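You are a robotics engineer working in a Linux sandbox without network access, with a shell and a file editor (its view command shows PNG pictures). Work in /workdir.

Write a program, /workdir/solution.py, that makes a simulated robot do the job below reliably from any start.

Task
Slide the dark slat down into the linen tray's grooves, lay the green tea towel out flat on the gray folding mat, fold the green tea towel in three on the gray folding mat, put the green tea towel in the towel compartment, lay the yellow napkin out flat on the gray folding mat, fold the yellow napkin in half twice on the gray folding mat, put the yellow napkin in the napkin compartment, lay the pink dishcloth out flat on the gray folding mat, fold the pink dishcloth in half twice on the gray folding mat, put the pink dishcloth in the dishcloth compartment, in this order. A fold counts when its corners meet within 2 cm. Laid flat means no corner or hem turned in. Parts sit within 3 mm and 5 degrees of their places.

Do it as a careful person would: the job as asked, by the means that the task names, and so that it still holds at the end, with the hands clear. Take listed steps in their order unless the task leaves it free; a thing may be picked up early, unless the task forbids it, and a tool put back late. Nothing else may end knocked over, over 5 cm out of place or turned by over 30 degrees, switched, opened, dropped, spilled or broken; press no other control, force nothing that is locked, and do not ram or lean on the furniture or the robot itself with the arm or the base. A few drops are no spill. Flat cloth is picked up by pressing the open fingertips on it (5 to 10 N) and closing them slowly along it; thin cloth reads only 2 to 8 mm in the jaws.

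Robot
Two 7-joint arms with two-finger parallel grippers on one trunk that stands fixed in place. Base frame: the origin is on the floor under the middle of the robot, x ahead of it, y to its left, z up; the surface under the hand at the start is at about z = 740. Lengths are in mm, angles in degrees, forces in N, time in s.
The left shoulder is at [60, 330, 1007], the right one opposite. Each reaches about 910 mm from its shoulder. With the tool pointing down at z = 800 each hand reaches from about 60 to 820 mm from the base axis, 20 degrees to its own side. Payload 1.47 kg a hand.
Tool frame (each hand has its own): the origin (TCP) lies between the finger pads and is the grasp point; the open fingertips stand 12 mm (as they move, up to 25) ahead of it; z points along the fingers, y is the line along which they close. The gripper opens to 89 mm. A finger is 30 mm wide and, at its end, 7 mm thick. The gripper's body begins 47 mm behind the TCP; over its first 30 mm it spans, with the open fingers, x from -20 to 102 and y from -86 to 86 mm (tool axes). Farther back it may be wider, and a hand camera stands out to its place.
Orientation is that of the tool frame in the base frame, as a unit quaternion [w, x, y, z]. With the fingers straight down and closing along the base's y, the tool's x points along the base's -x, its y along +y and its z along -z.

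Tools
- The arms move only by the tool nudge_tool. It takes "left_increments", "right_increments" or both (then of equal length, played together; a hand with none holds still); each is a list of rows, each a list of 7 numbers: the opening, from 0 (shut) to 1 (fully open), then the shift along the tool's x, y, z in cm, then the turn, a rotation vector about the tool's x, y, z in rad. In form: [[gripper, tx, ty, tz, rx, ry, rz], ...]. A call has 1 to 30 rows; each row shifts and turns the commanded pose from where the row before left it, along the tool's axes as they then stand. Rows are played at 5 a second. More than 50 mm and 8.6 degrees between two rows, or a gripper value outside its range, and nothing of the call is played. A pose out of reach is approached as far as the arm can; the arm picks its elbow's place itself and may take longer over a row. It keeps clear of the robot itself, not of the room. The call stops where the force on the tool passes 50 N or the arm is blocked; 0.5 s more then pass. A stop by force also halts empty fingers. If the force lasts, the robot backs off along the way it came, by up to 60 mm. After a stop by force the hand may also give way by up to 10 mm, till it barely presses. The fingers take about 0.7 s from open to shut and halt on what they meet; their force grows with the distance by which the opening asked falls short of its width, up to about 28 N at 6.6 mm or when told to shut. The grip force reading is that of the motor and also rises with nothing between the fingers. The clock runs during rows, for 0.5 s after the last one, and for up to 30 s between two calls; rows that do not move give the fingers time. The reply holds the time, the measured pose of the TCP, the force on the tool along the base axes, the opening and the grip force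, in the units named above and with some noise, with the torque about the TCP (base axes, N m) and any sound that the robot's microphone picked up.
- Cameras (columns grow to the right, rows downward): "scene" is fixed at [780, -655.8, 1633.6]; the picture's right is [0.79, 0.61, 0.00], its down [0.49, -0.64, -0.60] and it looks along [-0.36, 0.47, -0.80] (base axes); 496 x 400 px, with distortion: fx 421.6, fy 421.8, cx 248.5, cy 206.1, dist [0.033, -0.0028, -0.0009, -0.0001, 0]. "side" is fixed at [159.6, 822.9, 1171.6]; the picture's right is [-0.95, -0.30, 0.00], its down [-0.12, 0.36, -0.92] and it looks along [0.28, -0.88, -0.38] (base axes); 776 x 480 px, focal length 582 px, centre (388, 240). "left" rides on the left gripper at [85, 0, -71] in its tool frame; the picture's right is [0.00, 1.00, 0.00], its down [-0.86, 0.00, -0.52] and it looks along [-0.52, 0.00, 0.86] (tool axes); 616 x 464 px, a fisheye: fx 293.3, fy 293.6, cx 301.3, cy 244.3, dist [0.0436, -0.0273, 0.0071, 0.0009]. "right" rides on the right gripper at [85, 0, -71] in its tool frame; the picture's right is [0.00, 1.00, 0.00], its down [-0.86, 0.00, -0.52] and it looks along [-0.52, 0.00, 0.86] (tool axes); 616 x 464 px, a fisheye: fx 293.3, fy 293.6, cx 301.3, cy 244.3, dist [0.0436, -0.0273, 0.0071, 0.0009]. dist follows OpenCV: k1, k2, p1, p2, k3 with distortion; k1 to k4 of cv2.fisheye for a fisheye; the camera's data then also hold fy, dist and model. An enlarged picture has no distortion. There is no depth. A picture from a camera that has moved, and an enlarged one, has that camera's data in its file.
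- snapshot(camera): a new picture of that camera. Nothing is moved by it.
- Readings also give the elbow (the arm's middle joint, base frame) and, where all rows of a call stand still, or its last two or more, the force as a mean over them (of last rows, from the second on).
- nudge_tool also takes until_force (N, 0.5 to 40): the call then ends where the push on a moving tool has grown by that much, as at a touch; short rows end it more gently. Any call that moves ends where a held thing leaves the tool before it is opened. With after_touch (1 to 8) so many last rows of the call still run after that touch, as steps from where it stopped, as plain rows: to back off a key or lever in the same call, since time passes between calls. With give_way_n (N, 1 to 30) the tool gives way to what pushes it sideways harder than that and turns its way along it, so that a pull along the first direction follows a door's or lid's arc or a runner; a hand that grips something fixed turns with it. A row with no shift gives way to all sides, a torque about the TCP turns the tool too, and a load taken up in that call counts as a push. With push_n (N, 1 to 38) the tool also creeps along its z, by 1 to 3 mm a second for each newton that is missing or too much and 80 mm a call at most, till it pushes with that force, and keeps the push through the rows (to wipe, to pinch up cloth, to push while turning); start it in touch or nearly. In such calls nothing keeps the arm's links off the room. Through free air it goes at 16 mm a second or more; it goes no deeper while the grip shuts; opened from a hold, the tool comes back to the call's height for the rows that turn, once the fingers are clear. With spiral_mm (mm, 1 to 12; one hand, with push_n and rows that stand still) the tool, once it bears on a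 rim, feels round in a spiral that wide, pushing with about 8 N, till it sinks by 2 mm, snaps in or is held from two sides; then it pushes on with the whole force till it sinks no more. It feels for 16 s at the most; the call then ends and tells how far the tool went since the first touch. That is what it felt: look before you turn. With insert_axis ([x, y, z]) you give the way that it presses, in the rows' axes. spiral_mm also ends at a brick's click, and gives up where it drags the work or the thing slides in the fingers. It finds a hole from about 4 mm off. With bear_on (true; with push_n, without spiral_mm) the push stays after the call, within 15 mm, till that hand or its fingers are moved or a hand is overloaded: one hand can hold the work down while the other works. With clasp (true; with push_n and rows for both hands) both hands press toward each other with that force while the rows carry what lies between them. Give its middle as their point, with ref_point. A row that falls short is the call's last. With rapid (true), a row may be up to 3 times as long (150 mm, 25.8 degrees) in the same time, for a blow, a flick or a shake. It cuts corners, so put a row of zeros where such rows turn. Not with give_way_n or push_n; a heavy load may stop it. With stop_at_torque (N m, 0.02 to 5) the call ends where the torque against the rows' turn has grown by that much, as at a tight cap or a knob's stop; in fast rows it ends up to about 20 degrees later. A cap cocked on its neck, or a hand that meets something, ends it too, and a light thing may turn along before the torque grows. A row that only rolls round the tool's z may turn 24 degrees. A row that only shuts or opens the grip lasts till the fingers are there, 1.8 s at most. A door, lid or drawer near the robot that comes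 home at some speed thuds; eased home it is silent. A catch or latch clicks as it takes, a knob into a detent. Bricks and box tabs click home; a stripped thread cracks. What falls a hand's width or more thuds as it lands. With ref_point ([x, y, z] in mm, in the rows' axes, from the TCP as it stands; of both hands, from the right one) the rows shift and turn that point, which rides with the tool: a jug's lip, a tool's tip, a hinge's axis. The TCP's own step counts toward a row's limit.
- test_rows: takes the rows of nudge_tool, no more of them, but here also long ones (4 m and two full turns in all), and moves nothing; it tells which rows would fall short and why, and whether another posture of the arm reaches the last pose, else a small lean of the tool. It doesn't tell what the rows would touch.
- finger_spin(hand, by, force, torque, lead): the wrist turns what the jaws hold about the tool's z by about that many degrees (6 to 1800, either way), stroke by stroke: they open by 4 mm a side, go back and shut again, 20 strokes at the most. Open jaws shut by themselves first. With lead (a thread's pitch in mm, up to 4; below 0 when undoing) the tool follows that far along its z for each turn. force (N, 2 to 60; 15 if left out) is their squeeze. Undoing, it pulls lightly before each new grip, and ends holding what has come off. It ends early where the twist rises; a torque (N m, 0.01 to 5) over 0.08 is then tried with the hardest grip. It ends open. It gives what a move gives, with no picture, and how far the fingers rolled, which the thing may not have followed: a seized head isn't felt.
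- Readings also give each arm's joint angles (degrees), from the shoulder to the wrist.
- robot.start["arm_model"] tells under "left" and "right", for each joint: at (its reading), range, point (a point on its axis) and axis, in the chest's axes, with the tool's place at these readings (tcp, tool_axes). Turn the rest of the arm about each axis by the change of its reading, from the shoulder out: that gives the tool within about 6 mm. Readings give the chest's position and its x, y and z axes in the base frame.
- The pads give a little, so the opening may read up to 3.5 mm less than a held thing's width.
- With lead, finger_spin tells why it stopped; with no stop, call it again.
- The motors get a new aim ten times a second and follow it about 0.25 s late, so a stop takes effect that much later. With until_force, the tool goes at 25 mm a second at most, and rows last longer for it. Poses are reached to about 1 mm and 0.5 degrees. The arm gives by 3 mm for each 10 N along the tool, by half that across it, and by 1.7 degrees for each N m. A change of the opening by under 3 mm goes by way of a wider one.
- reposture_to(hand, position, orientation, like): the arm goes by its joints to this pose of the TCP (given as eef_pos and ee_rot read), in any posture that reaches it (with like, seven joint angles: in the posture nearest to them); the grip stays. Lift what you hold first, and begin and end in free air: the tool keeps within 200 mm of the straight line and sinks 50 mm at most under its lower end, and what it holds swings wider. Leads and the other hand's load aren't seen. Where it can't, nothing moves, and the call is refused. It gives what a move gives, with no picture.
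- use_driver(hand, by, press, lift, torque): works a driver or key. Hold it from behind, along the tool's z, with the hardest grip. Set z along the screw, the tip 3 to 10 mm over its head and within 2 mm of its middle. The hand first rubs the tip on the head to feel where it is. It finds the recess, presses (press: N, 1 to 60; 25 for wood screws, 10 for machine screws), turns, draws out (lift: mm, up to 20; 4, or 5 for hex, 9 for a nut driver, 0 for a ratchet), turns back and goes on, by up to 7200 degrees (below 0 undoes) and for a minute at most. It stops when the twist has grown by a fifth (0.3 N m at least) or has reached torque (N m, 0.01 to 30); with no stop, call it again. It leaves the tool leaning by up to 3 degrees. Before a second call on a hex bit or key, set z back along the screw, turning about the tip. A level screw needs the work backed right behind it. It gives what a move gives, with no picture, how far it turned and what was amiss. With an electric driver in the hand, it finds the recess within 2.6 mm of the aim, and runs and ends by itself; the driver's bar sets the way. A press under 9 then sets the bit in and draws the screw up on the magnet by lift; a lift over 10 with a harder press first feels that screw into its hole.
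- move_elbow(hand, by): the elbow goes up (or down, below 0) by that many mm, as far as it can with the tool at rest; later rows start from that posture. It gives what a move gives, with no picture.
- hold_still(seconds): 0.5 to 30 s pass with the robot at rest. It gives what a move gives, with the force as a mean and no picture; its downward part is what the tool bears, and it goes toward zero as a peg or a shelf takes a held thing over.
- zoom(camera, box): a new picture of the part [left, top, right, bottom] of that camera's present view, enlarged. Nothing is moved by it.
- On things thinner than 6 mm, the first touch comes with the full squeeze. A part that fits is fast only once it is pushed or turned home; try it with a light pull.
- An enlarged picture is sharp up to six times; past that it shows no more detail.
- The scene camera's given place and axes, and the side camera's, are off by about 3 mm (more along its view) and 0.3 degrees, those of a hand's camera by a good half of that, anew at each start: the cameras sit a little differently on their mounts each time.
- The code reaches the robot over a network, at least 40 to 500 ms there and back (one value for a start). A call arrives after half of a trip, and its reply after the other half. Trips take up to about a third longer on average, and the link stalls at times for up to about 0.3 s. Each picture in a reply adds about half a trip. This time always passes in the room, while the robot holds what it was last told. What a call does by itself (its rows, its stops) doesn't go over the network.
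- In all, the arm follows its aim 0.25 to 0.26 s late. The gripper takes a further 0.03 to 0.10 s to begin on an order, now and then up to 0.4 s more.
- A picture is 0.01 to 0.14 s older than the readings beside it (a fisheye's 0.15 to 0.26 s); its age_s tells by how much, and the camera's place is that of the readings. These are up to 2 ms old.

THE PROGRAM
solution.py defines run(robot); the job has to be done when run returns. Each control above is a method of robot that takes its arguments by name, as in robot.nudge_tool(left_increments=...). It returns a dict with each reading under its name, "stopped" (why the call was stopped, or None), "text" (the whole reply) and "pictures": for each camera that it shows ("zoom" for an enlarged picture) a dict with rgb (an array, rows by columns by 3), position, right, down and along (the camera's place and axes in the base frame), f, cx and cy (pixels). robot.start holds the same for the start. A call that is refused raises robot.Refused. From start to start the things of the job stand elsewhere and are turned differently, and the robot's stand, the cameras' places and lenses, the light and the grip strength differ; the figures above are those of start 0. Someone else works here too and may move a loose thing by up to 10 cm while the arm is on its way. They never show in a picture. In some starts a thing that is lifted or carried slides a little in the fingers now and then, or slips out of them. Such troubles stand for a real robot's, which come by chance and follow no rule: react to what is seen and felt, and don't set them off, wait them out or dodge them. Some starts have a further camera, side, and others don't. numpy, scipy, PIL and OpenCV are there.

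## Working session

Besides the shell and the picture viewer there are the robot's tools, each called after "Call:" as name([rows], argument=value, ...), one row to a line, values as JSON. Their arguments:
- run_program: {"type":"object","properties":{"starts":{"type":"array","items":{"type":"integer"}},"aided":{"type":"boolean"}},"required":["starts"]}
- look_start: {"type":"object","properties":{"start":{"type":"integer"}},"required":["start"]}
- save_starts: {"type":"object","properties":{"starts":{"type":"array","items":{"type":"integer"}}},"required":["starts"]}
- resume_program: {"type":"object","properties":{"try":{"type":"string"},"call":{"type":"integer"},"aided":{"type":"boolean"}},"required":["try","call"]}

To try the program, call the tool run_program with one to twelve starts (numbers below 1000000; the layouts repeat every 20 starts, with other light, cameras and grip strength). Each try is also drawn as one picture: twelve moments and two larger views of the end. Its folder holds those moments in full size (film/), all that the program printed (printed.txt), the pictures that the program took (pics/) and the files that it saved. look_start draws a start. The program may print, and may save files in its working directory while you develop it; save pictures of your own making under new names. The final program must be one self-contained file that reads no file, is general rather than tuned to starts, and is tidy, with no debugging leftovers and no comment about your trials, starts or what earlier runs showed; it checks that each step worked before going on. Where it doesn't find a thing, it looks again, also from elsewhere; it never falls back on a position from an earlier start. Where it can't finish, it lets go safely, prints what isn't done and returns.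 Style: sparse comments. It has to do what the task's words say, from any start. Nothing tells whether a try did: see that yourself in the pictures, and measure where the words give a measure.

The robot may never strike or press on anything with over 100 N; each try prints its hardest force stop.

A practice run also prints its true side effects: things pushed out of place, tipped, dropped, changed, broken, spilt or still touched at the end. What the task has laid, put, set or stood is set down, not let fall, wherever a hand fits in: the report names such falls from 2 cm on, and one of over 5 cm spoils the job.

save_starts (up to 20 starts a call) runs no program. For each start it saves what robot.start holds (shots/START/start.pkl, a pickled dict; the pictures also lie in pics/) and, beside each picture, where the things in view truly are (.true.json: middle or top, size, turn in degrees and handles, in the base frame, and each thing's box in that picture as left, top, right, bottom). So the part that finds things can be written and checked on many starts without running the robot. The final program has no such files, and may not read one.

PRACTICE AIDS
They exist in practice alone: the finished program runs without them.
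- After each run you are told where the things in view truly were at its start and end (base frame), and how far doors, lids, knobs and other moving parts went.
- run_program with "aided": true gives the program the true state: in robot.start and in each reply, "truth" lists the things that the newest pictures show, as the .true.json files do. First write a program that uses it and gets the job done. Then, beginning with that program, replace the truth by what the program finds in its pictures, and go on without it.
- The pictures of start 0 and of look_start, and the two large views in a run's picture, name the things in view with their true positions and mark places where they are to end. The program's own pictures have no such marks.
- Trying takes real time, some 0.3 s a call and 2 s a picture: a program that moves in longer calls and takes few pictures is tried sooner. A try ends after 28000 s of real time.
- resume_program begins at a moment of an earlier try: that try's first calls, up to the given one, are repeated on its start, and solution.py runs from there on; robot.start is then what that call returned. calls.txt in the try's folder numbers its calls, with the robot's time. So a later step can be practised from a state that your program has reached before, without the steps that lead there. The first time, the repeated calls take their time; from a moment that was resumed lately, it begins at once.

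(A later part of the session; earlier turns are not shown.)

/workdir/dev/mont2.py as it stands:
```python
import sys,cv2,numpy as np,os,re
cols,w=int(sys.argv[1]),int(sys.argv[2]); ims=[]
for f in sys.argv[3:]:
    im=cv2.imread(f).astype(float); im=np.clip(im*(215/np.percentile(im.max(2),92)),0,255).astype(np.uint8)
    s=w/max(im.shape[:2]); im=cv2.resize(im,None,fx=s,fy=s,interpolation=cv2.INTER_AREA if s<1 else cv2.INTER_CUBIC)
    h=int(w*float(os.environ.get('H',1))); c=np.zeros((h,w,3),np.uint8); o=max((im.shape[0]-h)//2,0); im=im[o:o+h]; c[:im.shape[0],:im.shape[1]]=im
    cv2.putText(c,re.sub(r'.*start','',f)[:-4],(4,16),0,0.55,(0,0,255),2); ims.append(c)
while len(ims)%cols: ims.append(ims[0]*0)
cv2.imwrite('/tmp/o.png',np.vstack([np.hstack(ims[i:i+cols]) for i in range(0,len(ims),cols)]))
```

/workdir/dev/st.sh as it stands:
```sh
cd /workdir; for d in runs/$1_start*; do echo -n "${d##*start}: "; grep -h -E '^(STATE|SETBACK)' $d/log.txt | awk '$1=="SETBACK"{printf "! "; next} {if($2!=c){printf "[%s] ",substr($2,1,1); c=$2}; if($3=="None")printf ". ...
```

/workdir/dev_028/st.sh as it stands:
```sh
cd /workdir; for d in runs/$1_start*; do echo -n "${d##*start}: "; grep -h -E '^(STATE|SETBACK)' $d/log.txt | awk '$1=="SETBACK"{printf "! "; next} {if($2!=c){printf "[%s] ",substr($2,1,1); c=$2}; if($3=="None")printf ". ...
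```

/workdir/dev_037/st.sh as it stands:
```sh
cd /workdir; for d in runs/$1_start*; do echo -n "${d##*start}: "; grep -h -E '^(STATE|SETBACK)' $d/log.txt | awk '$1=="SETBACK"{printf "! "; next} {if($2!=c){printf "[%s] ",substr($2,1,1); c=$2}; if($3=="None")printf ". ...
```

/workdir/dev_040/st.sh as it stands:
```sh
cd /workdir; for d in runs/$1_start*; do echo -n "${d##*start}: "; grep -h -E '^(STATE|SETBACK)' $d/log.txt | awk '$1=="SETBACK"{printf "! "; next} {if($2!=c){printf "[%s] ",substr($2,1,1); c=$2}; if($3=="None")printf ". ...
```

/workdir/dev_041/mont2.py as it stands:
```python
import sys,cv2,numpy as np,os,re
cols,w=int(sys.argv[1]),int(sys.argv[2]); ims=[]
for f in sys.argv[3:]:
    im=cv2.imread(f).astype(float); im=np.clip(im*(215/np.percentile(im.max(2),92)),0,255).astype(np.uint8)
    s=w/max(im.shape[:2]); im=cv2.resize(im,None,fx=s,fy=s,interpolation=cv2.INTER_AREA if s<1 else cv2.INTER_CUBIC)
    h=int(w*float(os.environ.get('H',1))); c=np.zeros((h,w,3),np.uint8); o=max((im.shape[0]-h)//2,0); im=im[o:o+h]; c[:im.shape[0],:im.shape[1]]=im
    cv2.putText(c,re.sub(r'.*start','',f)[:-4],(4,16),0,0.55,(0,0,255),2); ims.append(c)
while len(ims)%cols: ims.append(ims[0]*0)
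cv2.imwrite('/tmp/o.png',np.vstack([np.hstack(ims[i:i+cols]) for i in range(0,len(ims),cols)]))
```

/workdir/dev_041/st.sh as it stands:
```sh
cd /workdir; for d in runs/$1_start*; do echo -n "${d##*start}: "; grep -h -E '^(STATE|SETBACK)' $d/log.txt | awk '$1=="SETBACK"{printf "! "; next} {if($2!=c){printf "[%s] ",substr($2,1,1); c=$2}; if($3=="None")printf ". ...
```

Call:
run_program(starts=[2,4,15,45,11,46,3,8,12,13,35,38])

```text
start 2: the program ran to its end; ended at 388 s after 191 calls; force stops 0; side effects: none; picture: runs/044_start2/film.png
truly, at the start (base frame, mm): dark slat middle [499.0, -445.0, 773.0], turned -2.0 degrees; green tea towel middle [374.0, -418.0, 758.0]; gray folding mat top [401.0, -70.0, 743.0], turned -90.0 degrees; towel compartment top [652.0, -314.0, 746.0], turned -90.0 degrees; yellow napkin middle [387.0, 293.0, 759.0]; napkin compartment top [652.0, -53.0, 746.0], turned -90.0 degrees; pink dishcloth middle [540.0, 346.0, 756.0]; dishcloth compartment top [652.0, 131.0, 746.0], turned -90.0 degrees; linen tray middle [652.0, -130.0, 761.0], turned -90.0 degrees; slat stand middle [499.0, -445.0, 751.0], turned -2.0 degrees
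truly, at the end (base frame, mm): dark slat middle [499.0, -445.0, 773.0], turned -2.0 degrees; green tea towel middle [374.0, -418.0, 758.0]; gray folding mat top [401.0, -70.0, 743.0], turned -90.0 degrees; towel compartment top [652.0, -314.0, 746.0], turned -90.0 degrees; yellow napkin middle [394.0, -11.0, 745.0]; napkin compartment top [652.0, -53.0, 746.0], turned -90.0 degrees; pink dishcloth middle [541.0, 347.0, 755.0]; dishcloth compartment top [652.0, 131.0, 746.0], turned -90.0 degrees; slat stand middle [499.0, -445.0, 751.0], turned -2.0 degrees; linen tray middle [652.0, -130.0, 761.0], turned -90.0 degrees
Not done: folding and putting away the yellow napkin

start 4: the program ran to its end; ended at 384 s after 188 calls; force stops 0; side effects: none; picture: runs/044_start4/film.png
truly, at the start (base frame, mm): dark slat middle [481.0, -468.0, 773.0], turned -5.0 degrees; green tea towel middle [374.0, -418.0, 758.0]; gray folding mat top [401.0, -70.0, 743.0], turned -90.0 degrees; towel compartment top [652.0, -314.0, 746.0], turned -90.0 degrees; yellow napkin middle [387.0, 293.0, 759.0]; napkin compartment top [652.0, -53.0, 746.0], turned -90.0 degrees; pink dishcloth middle [540.0, 346.0, 756.0]; dishcloth compartment top [652.0, 131.0, 746.0], turned -90.0 degrees; linen tray middle [652.0, -130.0, 761.0], turned -90.0 degrees; slat stand middle [481.0, -468.0, 751.0], turned -5.0 degrees
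truly, at the end (base frame, mm): dark slat middle [481.0, -468.0, 773.0], turned -5.0 degrees; green tea towel middle [374.0, -418.0, 758.0]; gray folding mat top [401.0, -70.0, 743.0], turned -90.0 degrees; towel compartment top [652.0, -314.0, 746.0], turned -90.0 degrees; yellow napkin middle [398.0, -13.0, 746.0]; napkin compartment top [652.0, -53.0, 746.0], turned -90.0 degrees; pink dishcloth middle [638.0, 125.0, 753.0]; dishcloth compartment top [652.0, 131.0, 746.0], turned -90.0 degrees; slat stand middle [481.0, -468.0, 751.0], turned -5.0 degrees; linen tray middle [652.0, -130.0, 761.0], turned -90.0 degrees
216 done nk dishcloth
Not done: folding and putting away the yellow napkin

start 15: the program ran to its end; ended at 365 s after 170 calls; force stops 0; side effects: none; picture: runs/044_start15/film.png
truly, at the start (base frame, mm): dark slat middle [489.0, -475.0, 773.0], turned 33.0 degrees; green tea towel middle [374.0, -418.0, 758.0]; gray folding mat top [401.0, -70.0, 743.0], turned -90.0 degrees; towel compartment top [652.0, -314.0, 746.0], turned -90.0 degrees; yellow napkin middle [387.0, 293.0, 759.0]; napkin compartment top [652.0, -53.0, 746.0], turned -90.0 degrees; pink dishcloth middle [540.0, 346.0, 756.0]; dishcloth compartment top [652.0, 131.0, 746.0], turned -90.0 degrees; linen tray middle [652.0, -130.0, 761.0], turned -90.0 degrees; slat stand middle [489.0, -475.0, 751.0], turned 33.0 degrees
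truly, at the end (base frame, mm): dark slat middle [489.0, -475.0, 773.0], turned 33.0 degrees; green tea towel middle [374.0, -418.0, 758.0]; gray folding mat top [401.0, -70.0, 743.0], turned -90.0 degrees; towel compartment top [652.0, -314.0, 746.0], turned -90.0 degrees; yellow napkin middle [399.0, -14.0, 746.0]; napkin compartment top [652.0, -53.0, 746.0], turned -90.0 degrees; pink dishcloth middle [541.0, 347.0, 756.0]; dishcloth compartment top [652.0, 131.0, 746.0], turned -90.0 degrees; slat stand middle [489.0, -475.0, 751.0], turned 33.0 degrees; linen tray middle [652.0, -130.0, 761.0], turned -90.0 degrees
Not done: folding and putting away the yellow napkin

start 45: the program ran to its end; ended at 373 s after 184 calls; force stops 1, the hardest at 50 N; side effects: none; picture: runs/044_start45/film.png
truly, at the start (base frame, mm): dark slat middle [477.0, -496.0, 773.0], turned -18.0 degrees; green tea towel middle [374.0, -418.0, 758.0]; gray folding mat top [401.0, -70.0, 743.0], turned -90.0 degrees; towel compartment top [652.0, -314.0, 746.0], turned -90.0 degrees; yellow napkin middle [387.0, 293.0, 759.0]; napkin compartment top [652.0, -53.0, 746.0], turned -90.0 degrees; pink dishcloth middle [540.0, 346.0, 756.0]; dishcloth compartment top [652.0, 131.0, 746.0], turned -90.0 degrees; linen tray middle [652.0, -130.0, 761.0], turned -90.0 degrees; slat stand middle [477.0, -496.0, 751.0], turned -18.0 degrees
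truly, at the end (base frame, mm): dark slat middle [477.0, -496.0, 773.0], turned -18.0 degrees; green tea towel middle [374.0, -418.0, 758.0]; gray folding mat top [401.0, -70.0, 743.0], turned -90.0 degrees; towel compartment top [652.0, -314.0, 746.0], turned -90.0 degrees; yellow napkin middle [387.0, 293.0, 759.0]; napkin compartment top [652.0, -53.0, 746.0], turned -90.0 degrees; pink dishcloth middle [425.0, -20.0, 751.0]; dishcloth compartment top [652.0, 131.0, 746.0], turned -90.0 degrees; slat stand middle [477.0, -496.0, 751.0], turned -18.0 degrees; linen tray middle [652.0, -130.0, 761.0], turned -90.0 degrees
180 pink stopped in row 4 (right hand): the force on the tool passed its limit 
Not done: folding and putting away the pink dishcloth

start 11: the program ran to its end; ended at 383 s after 163 calls; force stops 0; side effects: none; picture: runs/044_start11/film.png
truly, at the start (base frame, mm): dark slat middle [491.0, -431.0, 773.0], turned -7.0 degrees; green tea towel middle [374.0, -418.0, 758.0]; gray folding mat top [401.0, -70.0, 743.0], turned -90.0 degrees; towel compartment top [652.0, -314.0, 746.0], turned -90.0 degrees; yellow napkin middle [387.0, 293.0, 759.0]; napkin compartment top [652.0, -53.0, 746.0], turned -90.0 degrees; pink dishcloth middle [540.0, 346.0, 756.0]; dishcloth compartment top [652.0, 131.0, 746.0], turned -90.0 degrees; linen tray middle [652.0, -130.0, 761.0], turned -90.0 degrees; slat stand middle [491.0, -431.0, 751.0], turned -7.0 degrees
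truly, at the end (base frame, mm): dark slat middle [491.0, -431.0, 773.0], turned -7.0 degrees; green tea towel middle [374.0, -418.0, 758.0]; gray folding mat top [401.0, -70.0, 743.0], turned -90.0 degrees; towel compartment top [652.0, -314.0, 746.0], turned -90.0 degrees; yellow napkin middle [395.0, -7.0, 745.0]; napkin compartment top [652.0, -53.0, 746.0], turned -90.0 degrees; pink dishcloth middle [651.0, 134.0, 752.0]; dishcloth compartment top [652.0, 131.0, 746.0], turned -90.0 degrees; slat stand middle [491.0, -431.0, 751.0], turned -7.0 degrees; linen tray middle [652.0, -130.0, 761.0], turned -90.0 degrees
245 done nk dishcloth
Not done: folding and putting away the yellow napkin

start 46: the program ran to its end; ended at 369 s after 193 calls; force stops 1, the hardest at 50 N; side effects: none; picture: runs/044_start46/film.png
truly, at the start (base frame, mm): dark slat middle [486.0, -482.0, 773.0], turned 18.0 degrees; green tea towel middle [374.0, -418.0, 758.0]; gray folding mat top [401.0, -70.0, 743.0], turned -90.0 degrees; towel compartment top [652.0, -314.0, 746.0], turned -90.0 degrees; yellow napkin middle [387.0, 293.0, 759.0]; napkin compartment top [652.0, -53.0, 746.0], turned -90.0 degrees; pink dishcloth middle [540.0, 346.0, 756.0]; dishcloth compartment top [652.0, 131.0, 746.0], turned -90.0 degrees; linen tray middle [652.0, -130.0, 761.0], turned -90.0 degrees; slat stand middle [486.0, -482.0, 751.0], turned 18.0 degrees
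truly, at the end (base frame, mm): dark slat middle [486.0, -482.0, 773.0], turned 18.0 degrees; green tea towel middle [374.0, -418.0, 758.0]; gray folding mat top [401.0, -70.0, 743.0], turned -90.0 degrees; towel compartment top [652.0, -314.0, 746.0], turned -90.0 degrees; yellow napkin middle [392.0, 3.0, 745.0]; napkin compartment top [652.0, -53.0, 746.0], turned -90.0 degrees; pink dishcloth middle [540.0, 346.0, 756.0]; dishcloth compartment top [652.0, 131.0, 746.0], turned -90.0 degrees; slat stand middle [486.0, -482.0, 751.0], turned 18.0 degrees; linen tray middle [652.0, -130.0, 761.0], turned -90.0 degrees
87 yellow stopped in row 5 (left hand): the force on the tool passed its limit a
Not done: folding and putting away the yellow napkin

start 3: the program ran to its end; ended at 363 s after 181 calls; force stops 0; side effects: none; picture: runs/044_start3/film.png
truly, at the start (base frame, mm): dark slat middle [469.0, -459.0, 773.0], turned 10.0 degrees; green tea towel middle [374.0, -418.0, 758.0]; gray folding mat top [401.0, -70.0, 743.0], turned -90.0 degrees; towel compartment top [652.0, -314.0, 746.0], turned -90.0 degrees; yellow napkin middle [387.0, 293.0, 759.0]; napkin compartment top [652.0, -53.0, 746.0], turned -90.0 degrees; pink dishcloth middle [540.0, 346.0, 756.0]; dishcloth compartment top [652.0, 131.0, 746.0], turned -90.0 degrees; linen tray middle [652.0, -130.0, 761.0], turned -90.0 degrees
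truly, at the end (base frame, mm): dark slat middle [469.0, -459.0, 773.0], turned 10.0 degrees; green tea towel middle [374.0, -418.0, 758.0]; gray folding mat top [401.0, -70.0, 743.0], turned -90.0 degrees; towel compartment top [652.0, -314.0, 746.0], turned -90.0 degrees; yellow napkin middle [642.0, -47.0, 751.0]; napkin compartment top [652.0, -53.0, 746.0], turned -90.0 degrees; pink dishcloth middle [541.0, 347.0, 756.0]; dishcloth compartment top [652.0, 131.0, 746.0], turned -90.0 degrees; slat stand middle [469.0, -459.0, 751.0], turned 10.0 degrees; linen tray middle [652.0, -130.0, 761.0], turned -90.0 degrees
354 done ellow napkin
Not done: folding and putting away the pink dishcloth

start 8: the program ran to its end; ended at 389 s after 186 calls; force stops 0; side effects: none; picture: runs/044_start8/film.png
truly, at the start (base frame, mm): dark slat middle [491.0, -445.0, 773.0], turned -8.0 degrees; green tea towel middle [374.0, -418.0, 758.0]; gray folding mat top [401.0, -70.0, 743.0], turned -90.0 degrees; towel compartment top [652.0, -314.0, 746.0], turned -90.0 degrees; yellow napkin middle [387.0, 293.0, 759.0]; napkin compartment top [652.0, -53.0, 746.0], turned -90.0 degrees; pink dishcloth middle [540.0, 346.0, 756.0]; dishcloth compartment top [652.0, 131.0, 746.0], turned -90.0 degrees; linen tray middle [652.0, -130.0, 761.0], turned -90.0 degrees; slat stand middle [491.0, -445.0, 751.0], turned -8.0 degrees
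truly, at the end (base frame, mm): dark slat middle [491.0, -445.0, 773.0], turned -8.0 degrees; green tea towel middle [374.0, -418.0, 758.0]; gray folding mat top [401.0, -70.0, 743.0], turned -90.0 degrees; towel compartment top [652.0, -314.0, 746.0], turned -90.0 degrees; yellow napkin middle [438.0, -36.0, 750.0]; napkin compartment top [652.0, -53.0, 746.0], turned -90.0 degrees; pink dishcloth middle [541.0, 347.0, 756.0]; dishcloth compartment top [652.0, 131.0, 746.0], turned -90.0 degrees; slat stand middle [491.0, -445.0, 751.0], turned -8.0 degrees; linen tray middle [652.0, -130.0, 761.0], turned -90.0 degrees
Not done: folding and putting away the yellow napkin

start 12: the program ran to its end; ended at 378 s after 202 calls; force stops 0; side effects: none; picture: runs/044_start12/film.png
truly, at the start (base frame, mm): dark slat middle [479.0, -466.0, 773.0], turned -20.0 degrees; green tea towel middle [374.0, -418.0, 758.0]; gray folding mat top [401.0, -70.0, 743.0], turned -90.0 degrees; towel compartment top [652.0, -314.0, 746.0], turned -90.0 degrees; yellow napkin middle [387.0, 293.0, 759.0]; napkin compartment top [652.0, -53.0, 746.0], turned -90.0 degrees; pink dishcloth middle [541.0, 346.0, 756.0]; dishcloth compartment top [652.0, 131.0, 746.0], turned -90.0 degrees; linen tray middle [652.0, -130.0, 761.0], turned -90.0 degrees; slat stand middle [479.0, -466.0, 751.0], turned -20.0 degrees
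truly, at the end (base frame, mm): dark slat middle [479.0, -466.0, 773.0], turned -20.0 degrees; green tea towel middle [374.0, -418.0, 758.0]; gray folding mat top [401.0, -70.0, 743.0], turned -90.0 degrees; towel compartment top [652.0, -314.0, 746.0], turned -90.0 degrees; yellow napkin middle [460.0, 0.0, 747.0]; napkin compartment top [652.0, -53.0, 746.0], turned -90.0 degrees; pink dishcloth middle [636.0, 134.0, 751.0]; dishcloth compartment top [652.0, 131.0, 746.0], turned -90.0 degrees; slat stand middle [479.0, -466.0, 751.0], turned -20.0 degrees; linen tray middle [652.0, -130.0, 761.0], turned -90.0 degrees
233 done nk dishcloth
Not done: folding and putting away the yellow napkin

start 13: the program ran to its end; ended at 375 s after 195 calls; force stops 0; side effects: none; picture: runs/044_start13/film.png
truly, at the start (base frame, mm): dark slat middle [498.0, -494.0, 773.0], turned 18.0 degrees; green tea towel middle [374.0, -418.0, 758.0]; gray folding mat top [401.0, -70.0, 743.0], turned -90.0 degrees; towel compartment top [652.0, -314.0, 746.0], turned -90.0 degrees; yellow napkin middle [387.0, 293.0, 759.0]; napkin compartment top [652.0, -53.0, 746.0], turned -90.0 degrees; pink dishcloth middle [540.0, 346.0, 756.0]; dishcloth compartment top [652.0, 131.0, 746.0], turned -90.0 degrees; linen tray middle [652.0, -130.0, 761.0], turned -90.0 degrees; slat stand middle [498.0, -494.0, 751.0], turned 18.0 degrees
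truly, at the end (base frame, mm): dark slat middle [498.0, -494.0, 773.0], turned 18.0 degrees; green tea towel middle [374.0, -418.0, 758.0]; gray folding mat top [401.0, -70.0, 743.0], turned -90.0 degrees; towel compartment top [652.0, -314.0, 746.0], turned -90.0 degrees; yellow napkin middle [638.0, -51.0, 751.0]; napkin compartment top [652.0, -53.0, 746.0], turned -90.0 degrees; pink dishcloth middle [390.0, 6.0, 746.0]; dishcloth compartment top [652.0, 131.0, 746.0], turned -90.0 degrees; slat stand middle [498.0, -494.0, 751.0], turned 18.0 degrees; linen tray middle [652.0, -130.0, 761.0], turned -90.0 degrees
245 done ellow napkin
Not done: folding and putting away the pink dishcloth

start 35: the program ran to its end; ended at 369 s after 181 calls; force stops 2, the hardest at 56 N; side effects: none; picture: runs/044_start35/film.png
truly, at the start (base frame, mm): dark slat middle [489.0, -475.0, 773.0], turned 33.0 degrees; green tea towel middle [374.0, -418.0, 758.0]; gray folding mat top [401.0, -70.0, 743.0], turned -90.0 degrees; towel compartment top [652.0, -314.0, 746.0], turned -90.0 degrees; yellow napkin middle [387.0, 293.0, 759.0]; napkin compartment top [652.0, -53.0, 746.0], turned -90.0 degrees; pink dishcloth middle [540.0, 346.0, 756.0]; dishcloth compartment top [652.0, 131.0, 746.0], turned -90.0 degrees; linen tray middle [652.0, -130.0, 761.0], turned -90.0 degrees; slat stand middle [489.0, -475.0, 751.0], turned 33.0 degrees
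truly, at the end (base frame, mm): dark slat middle [489.0, -475.0, 773.0], turned 33.0 degrees; green tea towel middle [374.0, -418.0, 758.0]; gray folding mat top [401.0, -70.0, 743.0], turned -90.0 degrees; towel compartment top [652.0, -314.0, 746.0], turned -90.0 degrees; yellow napkin middle [404.0, -5.0, 746.0]; napkin compartment top [652.0, -53.0, 746.0], turned -90.0 degrees; pink dishcloth middle [650.0, 125.0, 753.0]; dishcloth compartment top [652.0, 131.0, 746.0], turned -90.0 degrees; slat stand middle [489.0, -475.0, 751.0], turned 33.0 degrees; linen tray middle [652.0, -130.0, 761.0], turned -90.0 degrees
199 done nk dishcloth
253 yellow stopped in row 4 (right hand): the force on the tool passed its limit 
353 yellow stopped in row 6 (right hand): the force on the tool passed its limit 
Not done: folding and putting away the yellow napkin

start 38: the program ran to its end; ended at 378 s after 194 calls; force stops 0; side effects: none; picture: runs/044_start38/film.png
truly, at the start (base frame, mm): dark slat middle [465.0, -496.0, 773.0], turned 4.0 degrees; green tea towel middle [374.0, -418.0, 758.0]; gray folding mat top [401.0, -70.0, 743.0], turned -90.0 degrees; towel compartment top [652.0, -314.0, 746.0], turned -90.0 degrees; yellow napkin middle [387.0, 293.0, 759.0]; napkin compartment top [652.0, -53.0, 746.0], turned -90.0 degrees; pink dishcloth middle [540.0, 346.0, 756.0]; dishcloth compartment top [652.0, 131.0, 746.0], turned -90.0 degrees; linen tray middle [652.0, -130.0, 761.0], turned -90.0 degrees; slat stand middle [465.0, -496.0, 751.0], turned 4.0 degrees
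truly, at the end (base frame, mm): dark slat middle [465.0, -496.0, 773.0], turned 4.0 degrees; green tea towel middle [374.0, -418.0, 758.0]; gray folding mat top [401.0, -70.0, 743.0], turned -90.0 degrees; towel compartment top [652.0, -314.0, 746.0], turned -90.0 degrees; yellow napkin middle [387.0, 293.0, 759.0]; napkin compartment top [652.0, -53.0, 746.0], turned -90.0 degrees; pink dishcloth middle [456.0, -23.0, 751.0]; dishcloth compartment top [652.0, 131.0, 746.0], turned -90.0 degrees; slat stand middle [465.0, -496.0, 751.0], turned 4.0 degrees; linen tray middle [652.0, -130.0, 761.0], turned -90.0 degrees
264 pink stopped in row 13 (right hand): the held thing left the tool; the comm
308 pink the cloth slipped out
Not done: folding and putting away the pink dishcloth
```

```bash
cd /workdir; bash dev/st.sh 044; for d in runs/044_start*; do echo "== $d $(grep -h VAR $d/log.txt | head -1 | cut -c5-)"; grep -hE "EXCESS|SETBACK|SAVE .* edge" $d/log.txt | cut -c1-110 | tr '\n' ';' | sed 's/EXCESS//g; s/  */ /g'; echo; ls $d | grep near | tr '\n' ' '; echo; done
```

```text
11: [p] .... 0@134  1@156  2@182  3@204  4@218  5@245 [y] ..... 0@379  end 379
12: [p] ...... 0@143  1@162  2@179  3@198  4@208  5@233 [y] ... 0@320  1@339  2@356  3@375  end 375
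13: [y] ... 0@88 .. 0@154  1@175  2@191  3@214  4@225  5@245 [p] ...... end 372
15: [y] ..... 0@156  1@180  2@208  3@229  4@242 .... end 361
2: [y] .. 0@63 . 0@111  1@130  2@150  3@168  4@180 ... 0@285 ... 0@384  end 384
3: [y] .... 0@134 ... 0@249  1@271  2@290  3@314  4@327  5@354 [p] . end 360
35: [p] ... 0@94  1@115  2@137  3@156  4@170  5@199 [y] ..! .. 0@321  1@345 ! . end 364
38: [p] ...........! ..! ... end 374
4: [p] ..... 0@121  1@144  2@162  3@179  4@189  5@216 [y] ....... end 380
45: [p] .......! . 0@216  1@237  2@256  3@274  4@286 ... end 369
46: [y] .. 0@58  1@79 !  1@100  2@120  3@142  4@156 ...... 0@308 ... end 366
8: [y] ... 0@97 ........... end 385
== runs/044_start11 {'cloth': 'pink', 'hands': 2, 'on': 54, 'lean': 0.5}
 1 [5. 8.5 6. 3.3];SAVE 5 edge 19; 2 [ 6.7 -8.8 3.4 10.8]; 3 [3.2 8.6 7.7 9.8]; 4 [ 4.1 10.1 7.9 9.3];SAVE 8 edge 147; 5 [-6.4 3. 0.7 8.8];
near05_fold.jpg near06_fold.jpg near07_fold.jpg near08_fold.jpg near10_end.jpg 
== runs/044_start12 {'cloth': 'pink', 'hands': 1, 'on': 36, 'lean': 0.5}
 1 [-1. 6. 1. 1.1];SAVE 7 edge 27; 2 [7.3 6.4 0.6 7.8]; 3 [4.6 5.6 2.3 6.5]; 4 [5. 5.6 3.2 6.5];SAVE 10 edge 138; 5 [-1.8 2.9 0.1 2.5]; 1 [7.1 5.6 3.8 4.2];SAVE 16 edge 20; 2 [15.5 4.5 1.6 6. ]; 3 [12.5 2.2 6. 4.9];
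near07_fold.jpg near08_fold.jpg near09_fold.jpg near10_fold.jpg near12_end.jpg near16_fold.jpg near17_fold.jpg near18_fold.jpg 
== runs/044_start13 {'cloth': 'yellow', 'hands': 1, 'on': 36, 'lean': 1.8}
 1 [ 7.4 3.8 -12.6 18.1]; 1 [ 2.8 4.1 -11.7 -10.7];SAVE 7 edge 18; 2 [ 0.1 2.5 -9.8 -8.1]; 3 [ 1.8 2.1 -10. -7.8]; 4 [ 2. 2.5 -8.8 -7.2];SAVE 10 edge 136; 5 [ 9.5 -4.4 -10.2 -6.5];
near04_fold.jpg near07_fold.jpg near08_fold.jpg near09_fold.jpg near10_fold.jpg near12_end.jpg 
== runs/044_start15 {'cloth': 'yellow', 'hands': 2, 'on': 54, 'lean': 1.8}
 1 [ 7.4 0.7 -15.8 8.1];SAVE 6 edge 13; 2 [ 6.3 -6.3 4.8 -1.3]; 3 [-0.7 2.1 5.1 -0.7]; 4 [-0. 2.4 5.6 -0.5];SAVE 9 edge 140; 5 [-5.4 9.1 0.6 3.4];
near06_fold.jpg near07_fold.jpg near08_fold.jpg near09_fold.jpg near10_fold.jpg 
== runs/044_start2 {'cloth': 'yellow', 'hands': 2, 'on': 36, 'lean': 0.5}
 1 [12.1 0.9 9.7 2.2]; 1 [ 4.9 -1.5 0.7 2.4];SAVE 5 edge 20; 2 [17.2 0.3 -2.5 5.5]; 3 [10.7 0.1 0.8 2.8]; 4 [10.9 -0.1 -0.2 2.8];SAVE 8 edge 139; 5 [12. 14.9 -2.4 1.3]; 1 [ 3.5 13.6 -1.2 20.8];
near03_fold.jpg near05_fold.jpg near06_fold.jpg near07_fold.jpg near08_fold.jpg near09_fold.jpg near13_fold.jpg 
== runs/044_start3 {'cloth': 'yellow', 'hands': 1, 'on': 54, 'lean': 0.5}
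 1 [ 6.9 5.5 11.4 3.7]; 1 [3.9 4.2 5. 3. ];SAVE 9 edge 22; 2 [13.5 -7.3 8. 5. ]; 3 [11.9 2. 13.1 2.8]; 4 [11.1 5. 12.3 3.3];SAVE 12 edge 135; 5 [1.4 9. 3.2 8.3];
near05_fold.jpg near09_fold.jpg near10_fold.jpg near11_fold.jpg near12_fold.jpg near14_end.jpg 
== runs/044_start35 {'cloth': 'pink', 'hands': 1, 'on': 54, 'lean': 0.5}
 1 [-1.3 4.2 1.6 2.3];SAVE 4 edge 26; 2 [6.4 5. 7.1 6.3]; 3 [7.2 5. 9.8 7. ]; 4 [7.2 7.4 9.6 7.2];SAVE 7 edge 143; 5 [-3.5 0. 1. 3.9];SETBACK stopped in row 4 (right hand): the force on the tool passed its limit at 50 N (the readings are from a; 1 [ 5.4 -1.6 -1.4 7.6];SAVE 14 edge 13;SETBACK stopped in row 6 (right hand): the force on the tool passed its limit at 56 N (the readings are from a; 1 [ 3.3 -1.1 -1.6 9.2];
near04_fold.jpg near05_fold.jpg near06_fold.jpg near07_fold.jpg near09_end.jpg near14_fold.jpg near15_fold.jpg 
== runs/044_start38 {'cloth': 'pink', 'hands': 1, 'on': 54, 'lean': 1.8}
SETBACK stopped in row 13 (right hand): the held thing left the tool; the commanded pose is now the measured o;SETBACK the cloth slipped out;

== runs/044_start4 {'cloth': 'pink', 'hands': 2, 'on': 36, 'lean': 1.8}
 1 [ 4.7 -1.9 4.2 4.2];SAVE 6 edge 22; 2 [17.1 1.7 4.4 6.8]; 3 [11.9 2. 7.8 4.1]; 4 [11. 2.2 7.5 4.5];SAVE 9 edge 139; 5 [-4.6 11. 1. 8.6];
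near06_fold.jpg near07_fold.jpg near08_fold.jpg near09_fold.jpg near11_end.jpg 
== runs/044_start45 {'cloth': 'pink', 'hands': 2, 'on': 54, 'lean': 1.8}
SETBACK stopped in row 4 (right hand): the force on the tool passed its limit at 50 N (the readings are from a; 1 [ 5.6 8.5 -4.2 -3.6];SAVE 9 edge 26; 2 [16.4 1.7 0.8 9.4]; 3 [20.2 -0.4 3.2 8.4]; 4 [20. 1.4 3.3 8.7];SAVE 12 edge 138; 5 [ 74.7 4.6 -29.8 32.2];
near09_fold.jpg near10_fold.jpg near11_fold.jpg near12_fold.jpg near13_fold.jpg 
== runs/044_start46 {'cloth': 'yellow', 'hands': 2, 'on': 54, 'lean': 0.5}
 1 [ 6.5 -2.8 5.5 3.3];SAVE 3 edge 32;SETBACK stopped in row 5 (left hand): the force on the tool passed its limit at 50 N (the readings are from af; 1 [-12.5 -15.5 5.9 2.4];SAVE 4 edge 45; 2 [ 0.6 -12.9 15.3 2.5]; 3 [12.9 11.4 11.8 6.2]; 4 [12.1 13.3 11.7 6.5];SAVE 7 edge 156; 5 [ 5.8 23. 5.8 8.8]; 1 [ 4.1 2. -2.5 14.2];
near03_fold.jpg near04_fold.jpg near05_fold.jpg near06_fold.jpg near07_fold.jpg near08_fold.jpg near15_fold.jpg 
== runs/044_start8 {'cloth': 'yellow', 'hands': 1, 'on': 54, 'lean': 1.8}
 1 [16.2 3.3 2.4 0.5];
near04_fold.jpg 
```

```bash
cd /workdir/runs; python3 ../dev/mont2.py 6 315 044_start11/near0[67]* 044_start11/near10* 044_start4/near0[78]* 044_start4/near11* 044_start15/near0[78]* 044_start15/near10* 044_start2/near0[67]* 044_start2/near09* 044_start45/near1[013]* 044_start46/near0[568]* 044_start12/near0[89]* 044_start12/near12* 044_start13/near0[89]* 044_start13/near12* 044_start3/near1[014]* 044_start35/near0[569]* 044_start12/near1[78]*
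```

```text
(no output)
```

View /tmp/o.png

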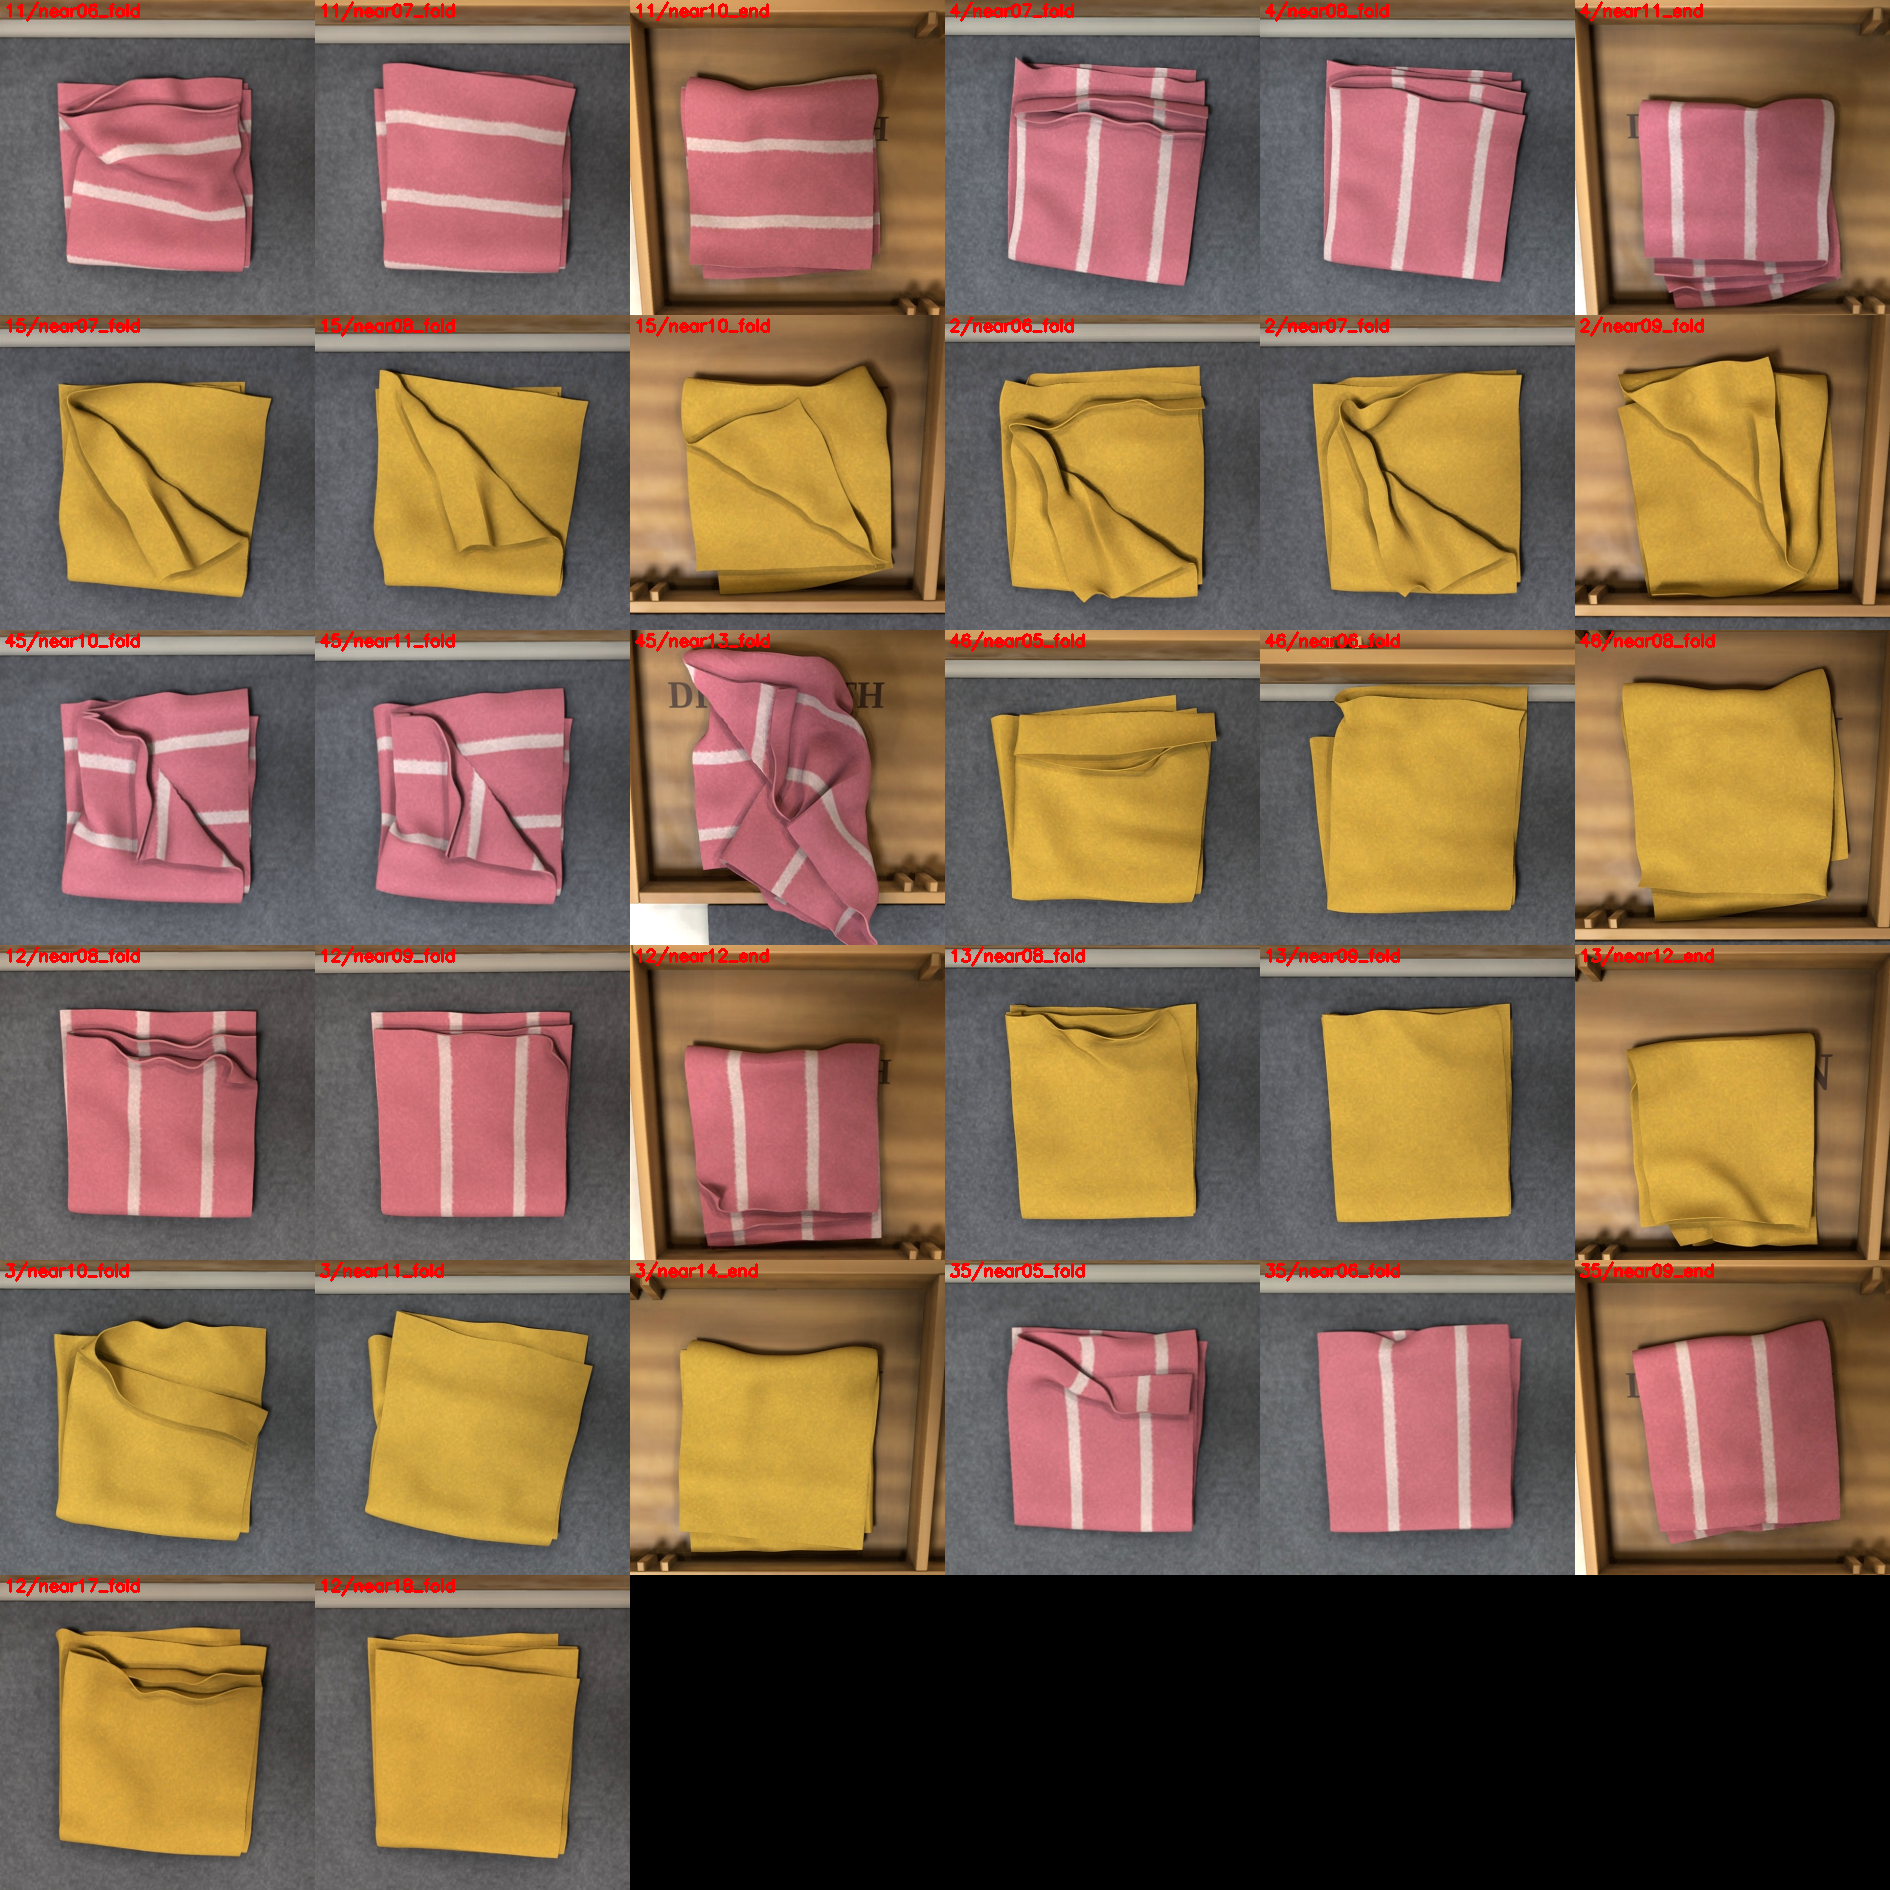

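```bash
cd /workdir && ls dev && wc -l dev/p[0-9]_*.py && cat dev/p8_run.py
```

```text
after.py
base.py
build.sh
cam.py
corners.py
crop.py
crop2.py
e1.py
e2.py
e3.py
e4.py
e5.py
e6.py
e7.py
e8.py
gaps.py
job5.py
lib.py
mock.py
mont.py
mont2.py
p1_rig.py
p2_see.py
p3_hold.py
p4_bench.py
p5_slat.py
p6_fingers.py
p7_cloth.py
p8_run.py
pairs.py
qs.py
st.sh
t.py
tops.py
vars.py
  261 dev/p1_rig.py
  304 dev/p2_see.py
  129 dev/p3_hold.py
  143 dev/p4_bench.py
  344 dev/p5_slat.py
  107 dev/p6_fingers.py
  465 dev/p7_cloth.py
   28 dev/p8_run.py
 1781 total


NAMES = {"green": "green tea towel", "yellow": "yellow napkin", "pink": "pink dishcloth"}
SAVED, VAR, DEV_LIMIT = [], {}, 360  # DEV


def run(robot):
    rng = np.random.default_rng(int(abs(robot.start["left_eef_pos"][0] * 10 + robot.start["pictures"]["left"]["position"][1] * 100)))  # DEV
    pick = lambda *a: a[rng.integers(len(a))]  # DEV
    VAR.update(cloth=pick("yellow", "pink"), hands=pick(1, 2), on=pick(36, 54), lean=pick(0.5, 1.8)); log("VAR", VAR)  # DEV
    rig = Rig(robot)
    bench = Bench(rig)
    jobs = [("sliding the slat into the grooves", Slat(bench).install)]
    jobs += [("folding and putting away the " + NAMES[name], lambda name=name: Cloth(bench, name).put_away())
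             for name in CLOTHS]
    jobs = {"green": jobs[1:], "yellow": jobs[2:], "pink": jobs[:1:-1]}[VAR["cloth"]]  # DEV
    try:
        bench.survey()
        while jobs and jobs[0][1]():
            print(round(rig.last["time_s"]), "done", jobs[0][0][-12:])  # DEV
            jobs.pop(0)
    except (Setback, robot.Refused) as e:
        print("Stopped:", e)
    rig.move({h: [p.but(w=max(p.w, 40), up=2), p.but(w=max(p.w, 40), z=max(p.z, 900)), bench.parked(h).but(w=FULL_OPEN)]
              for h, p in rig.aim.items()})
    jobs = jobs[:1]  # DEV
    for what, _ in jobs:
        print("Not done:", what)
```

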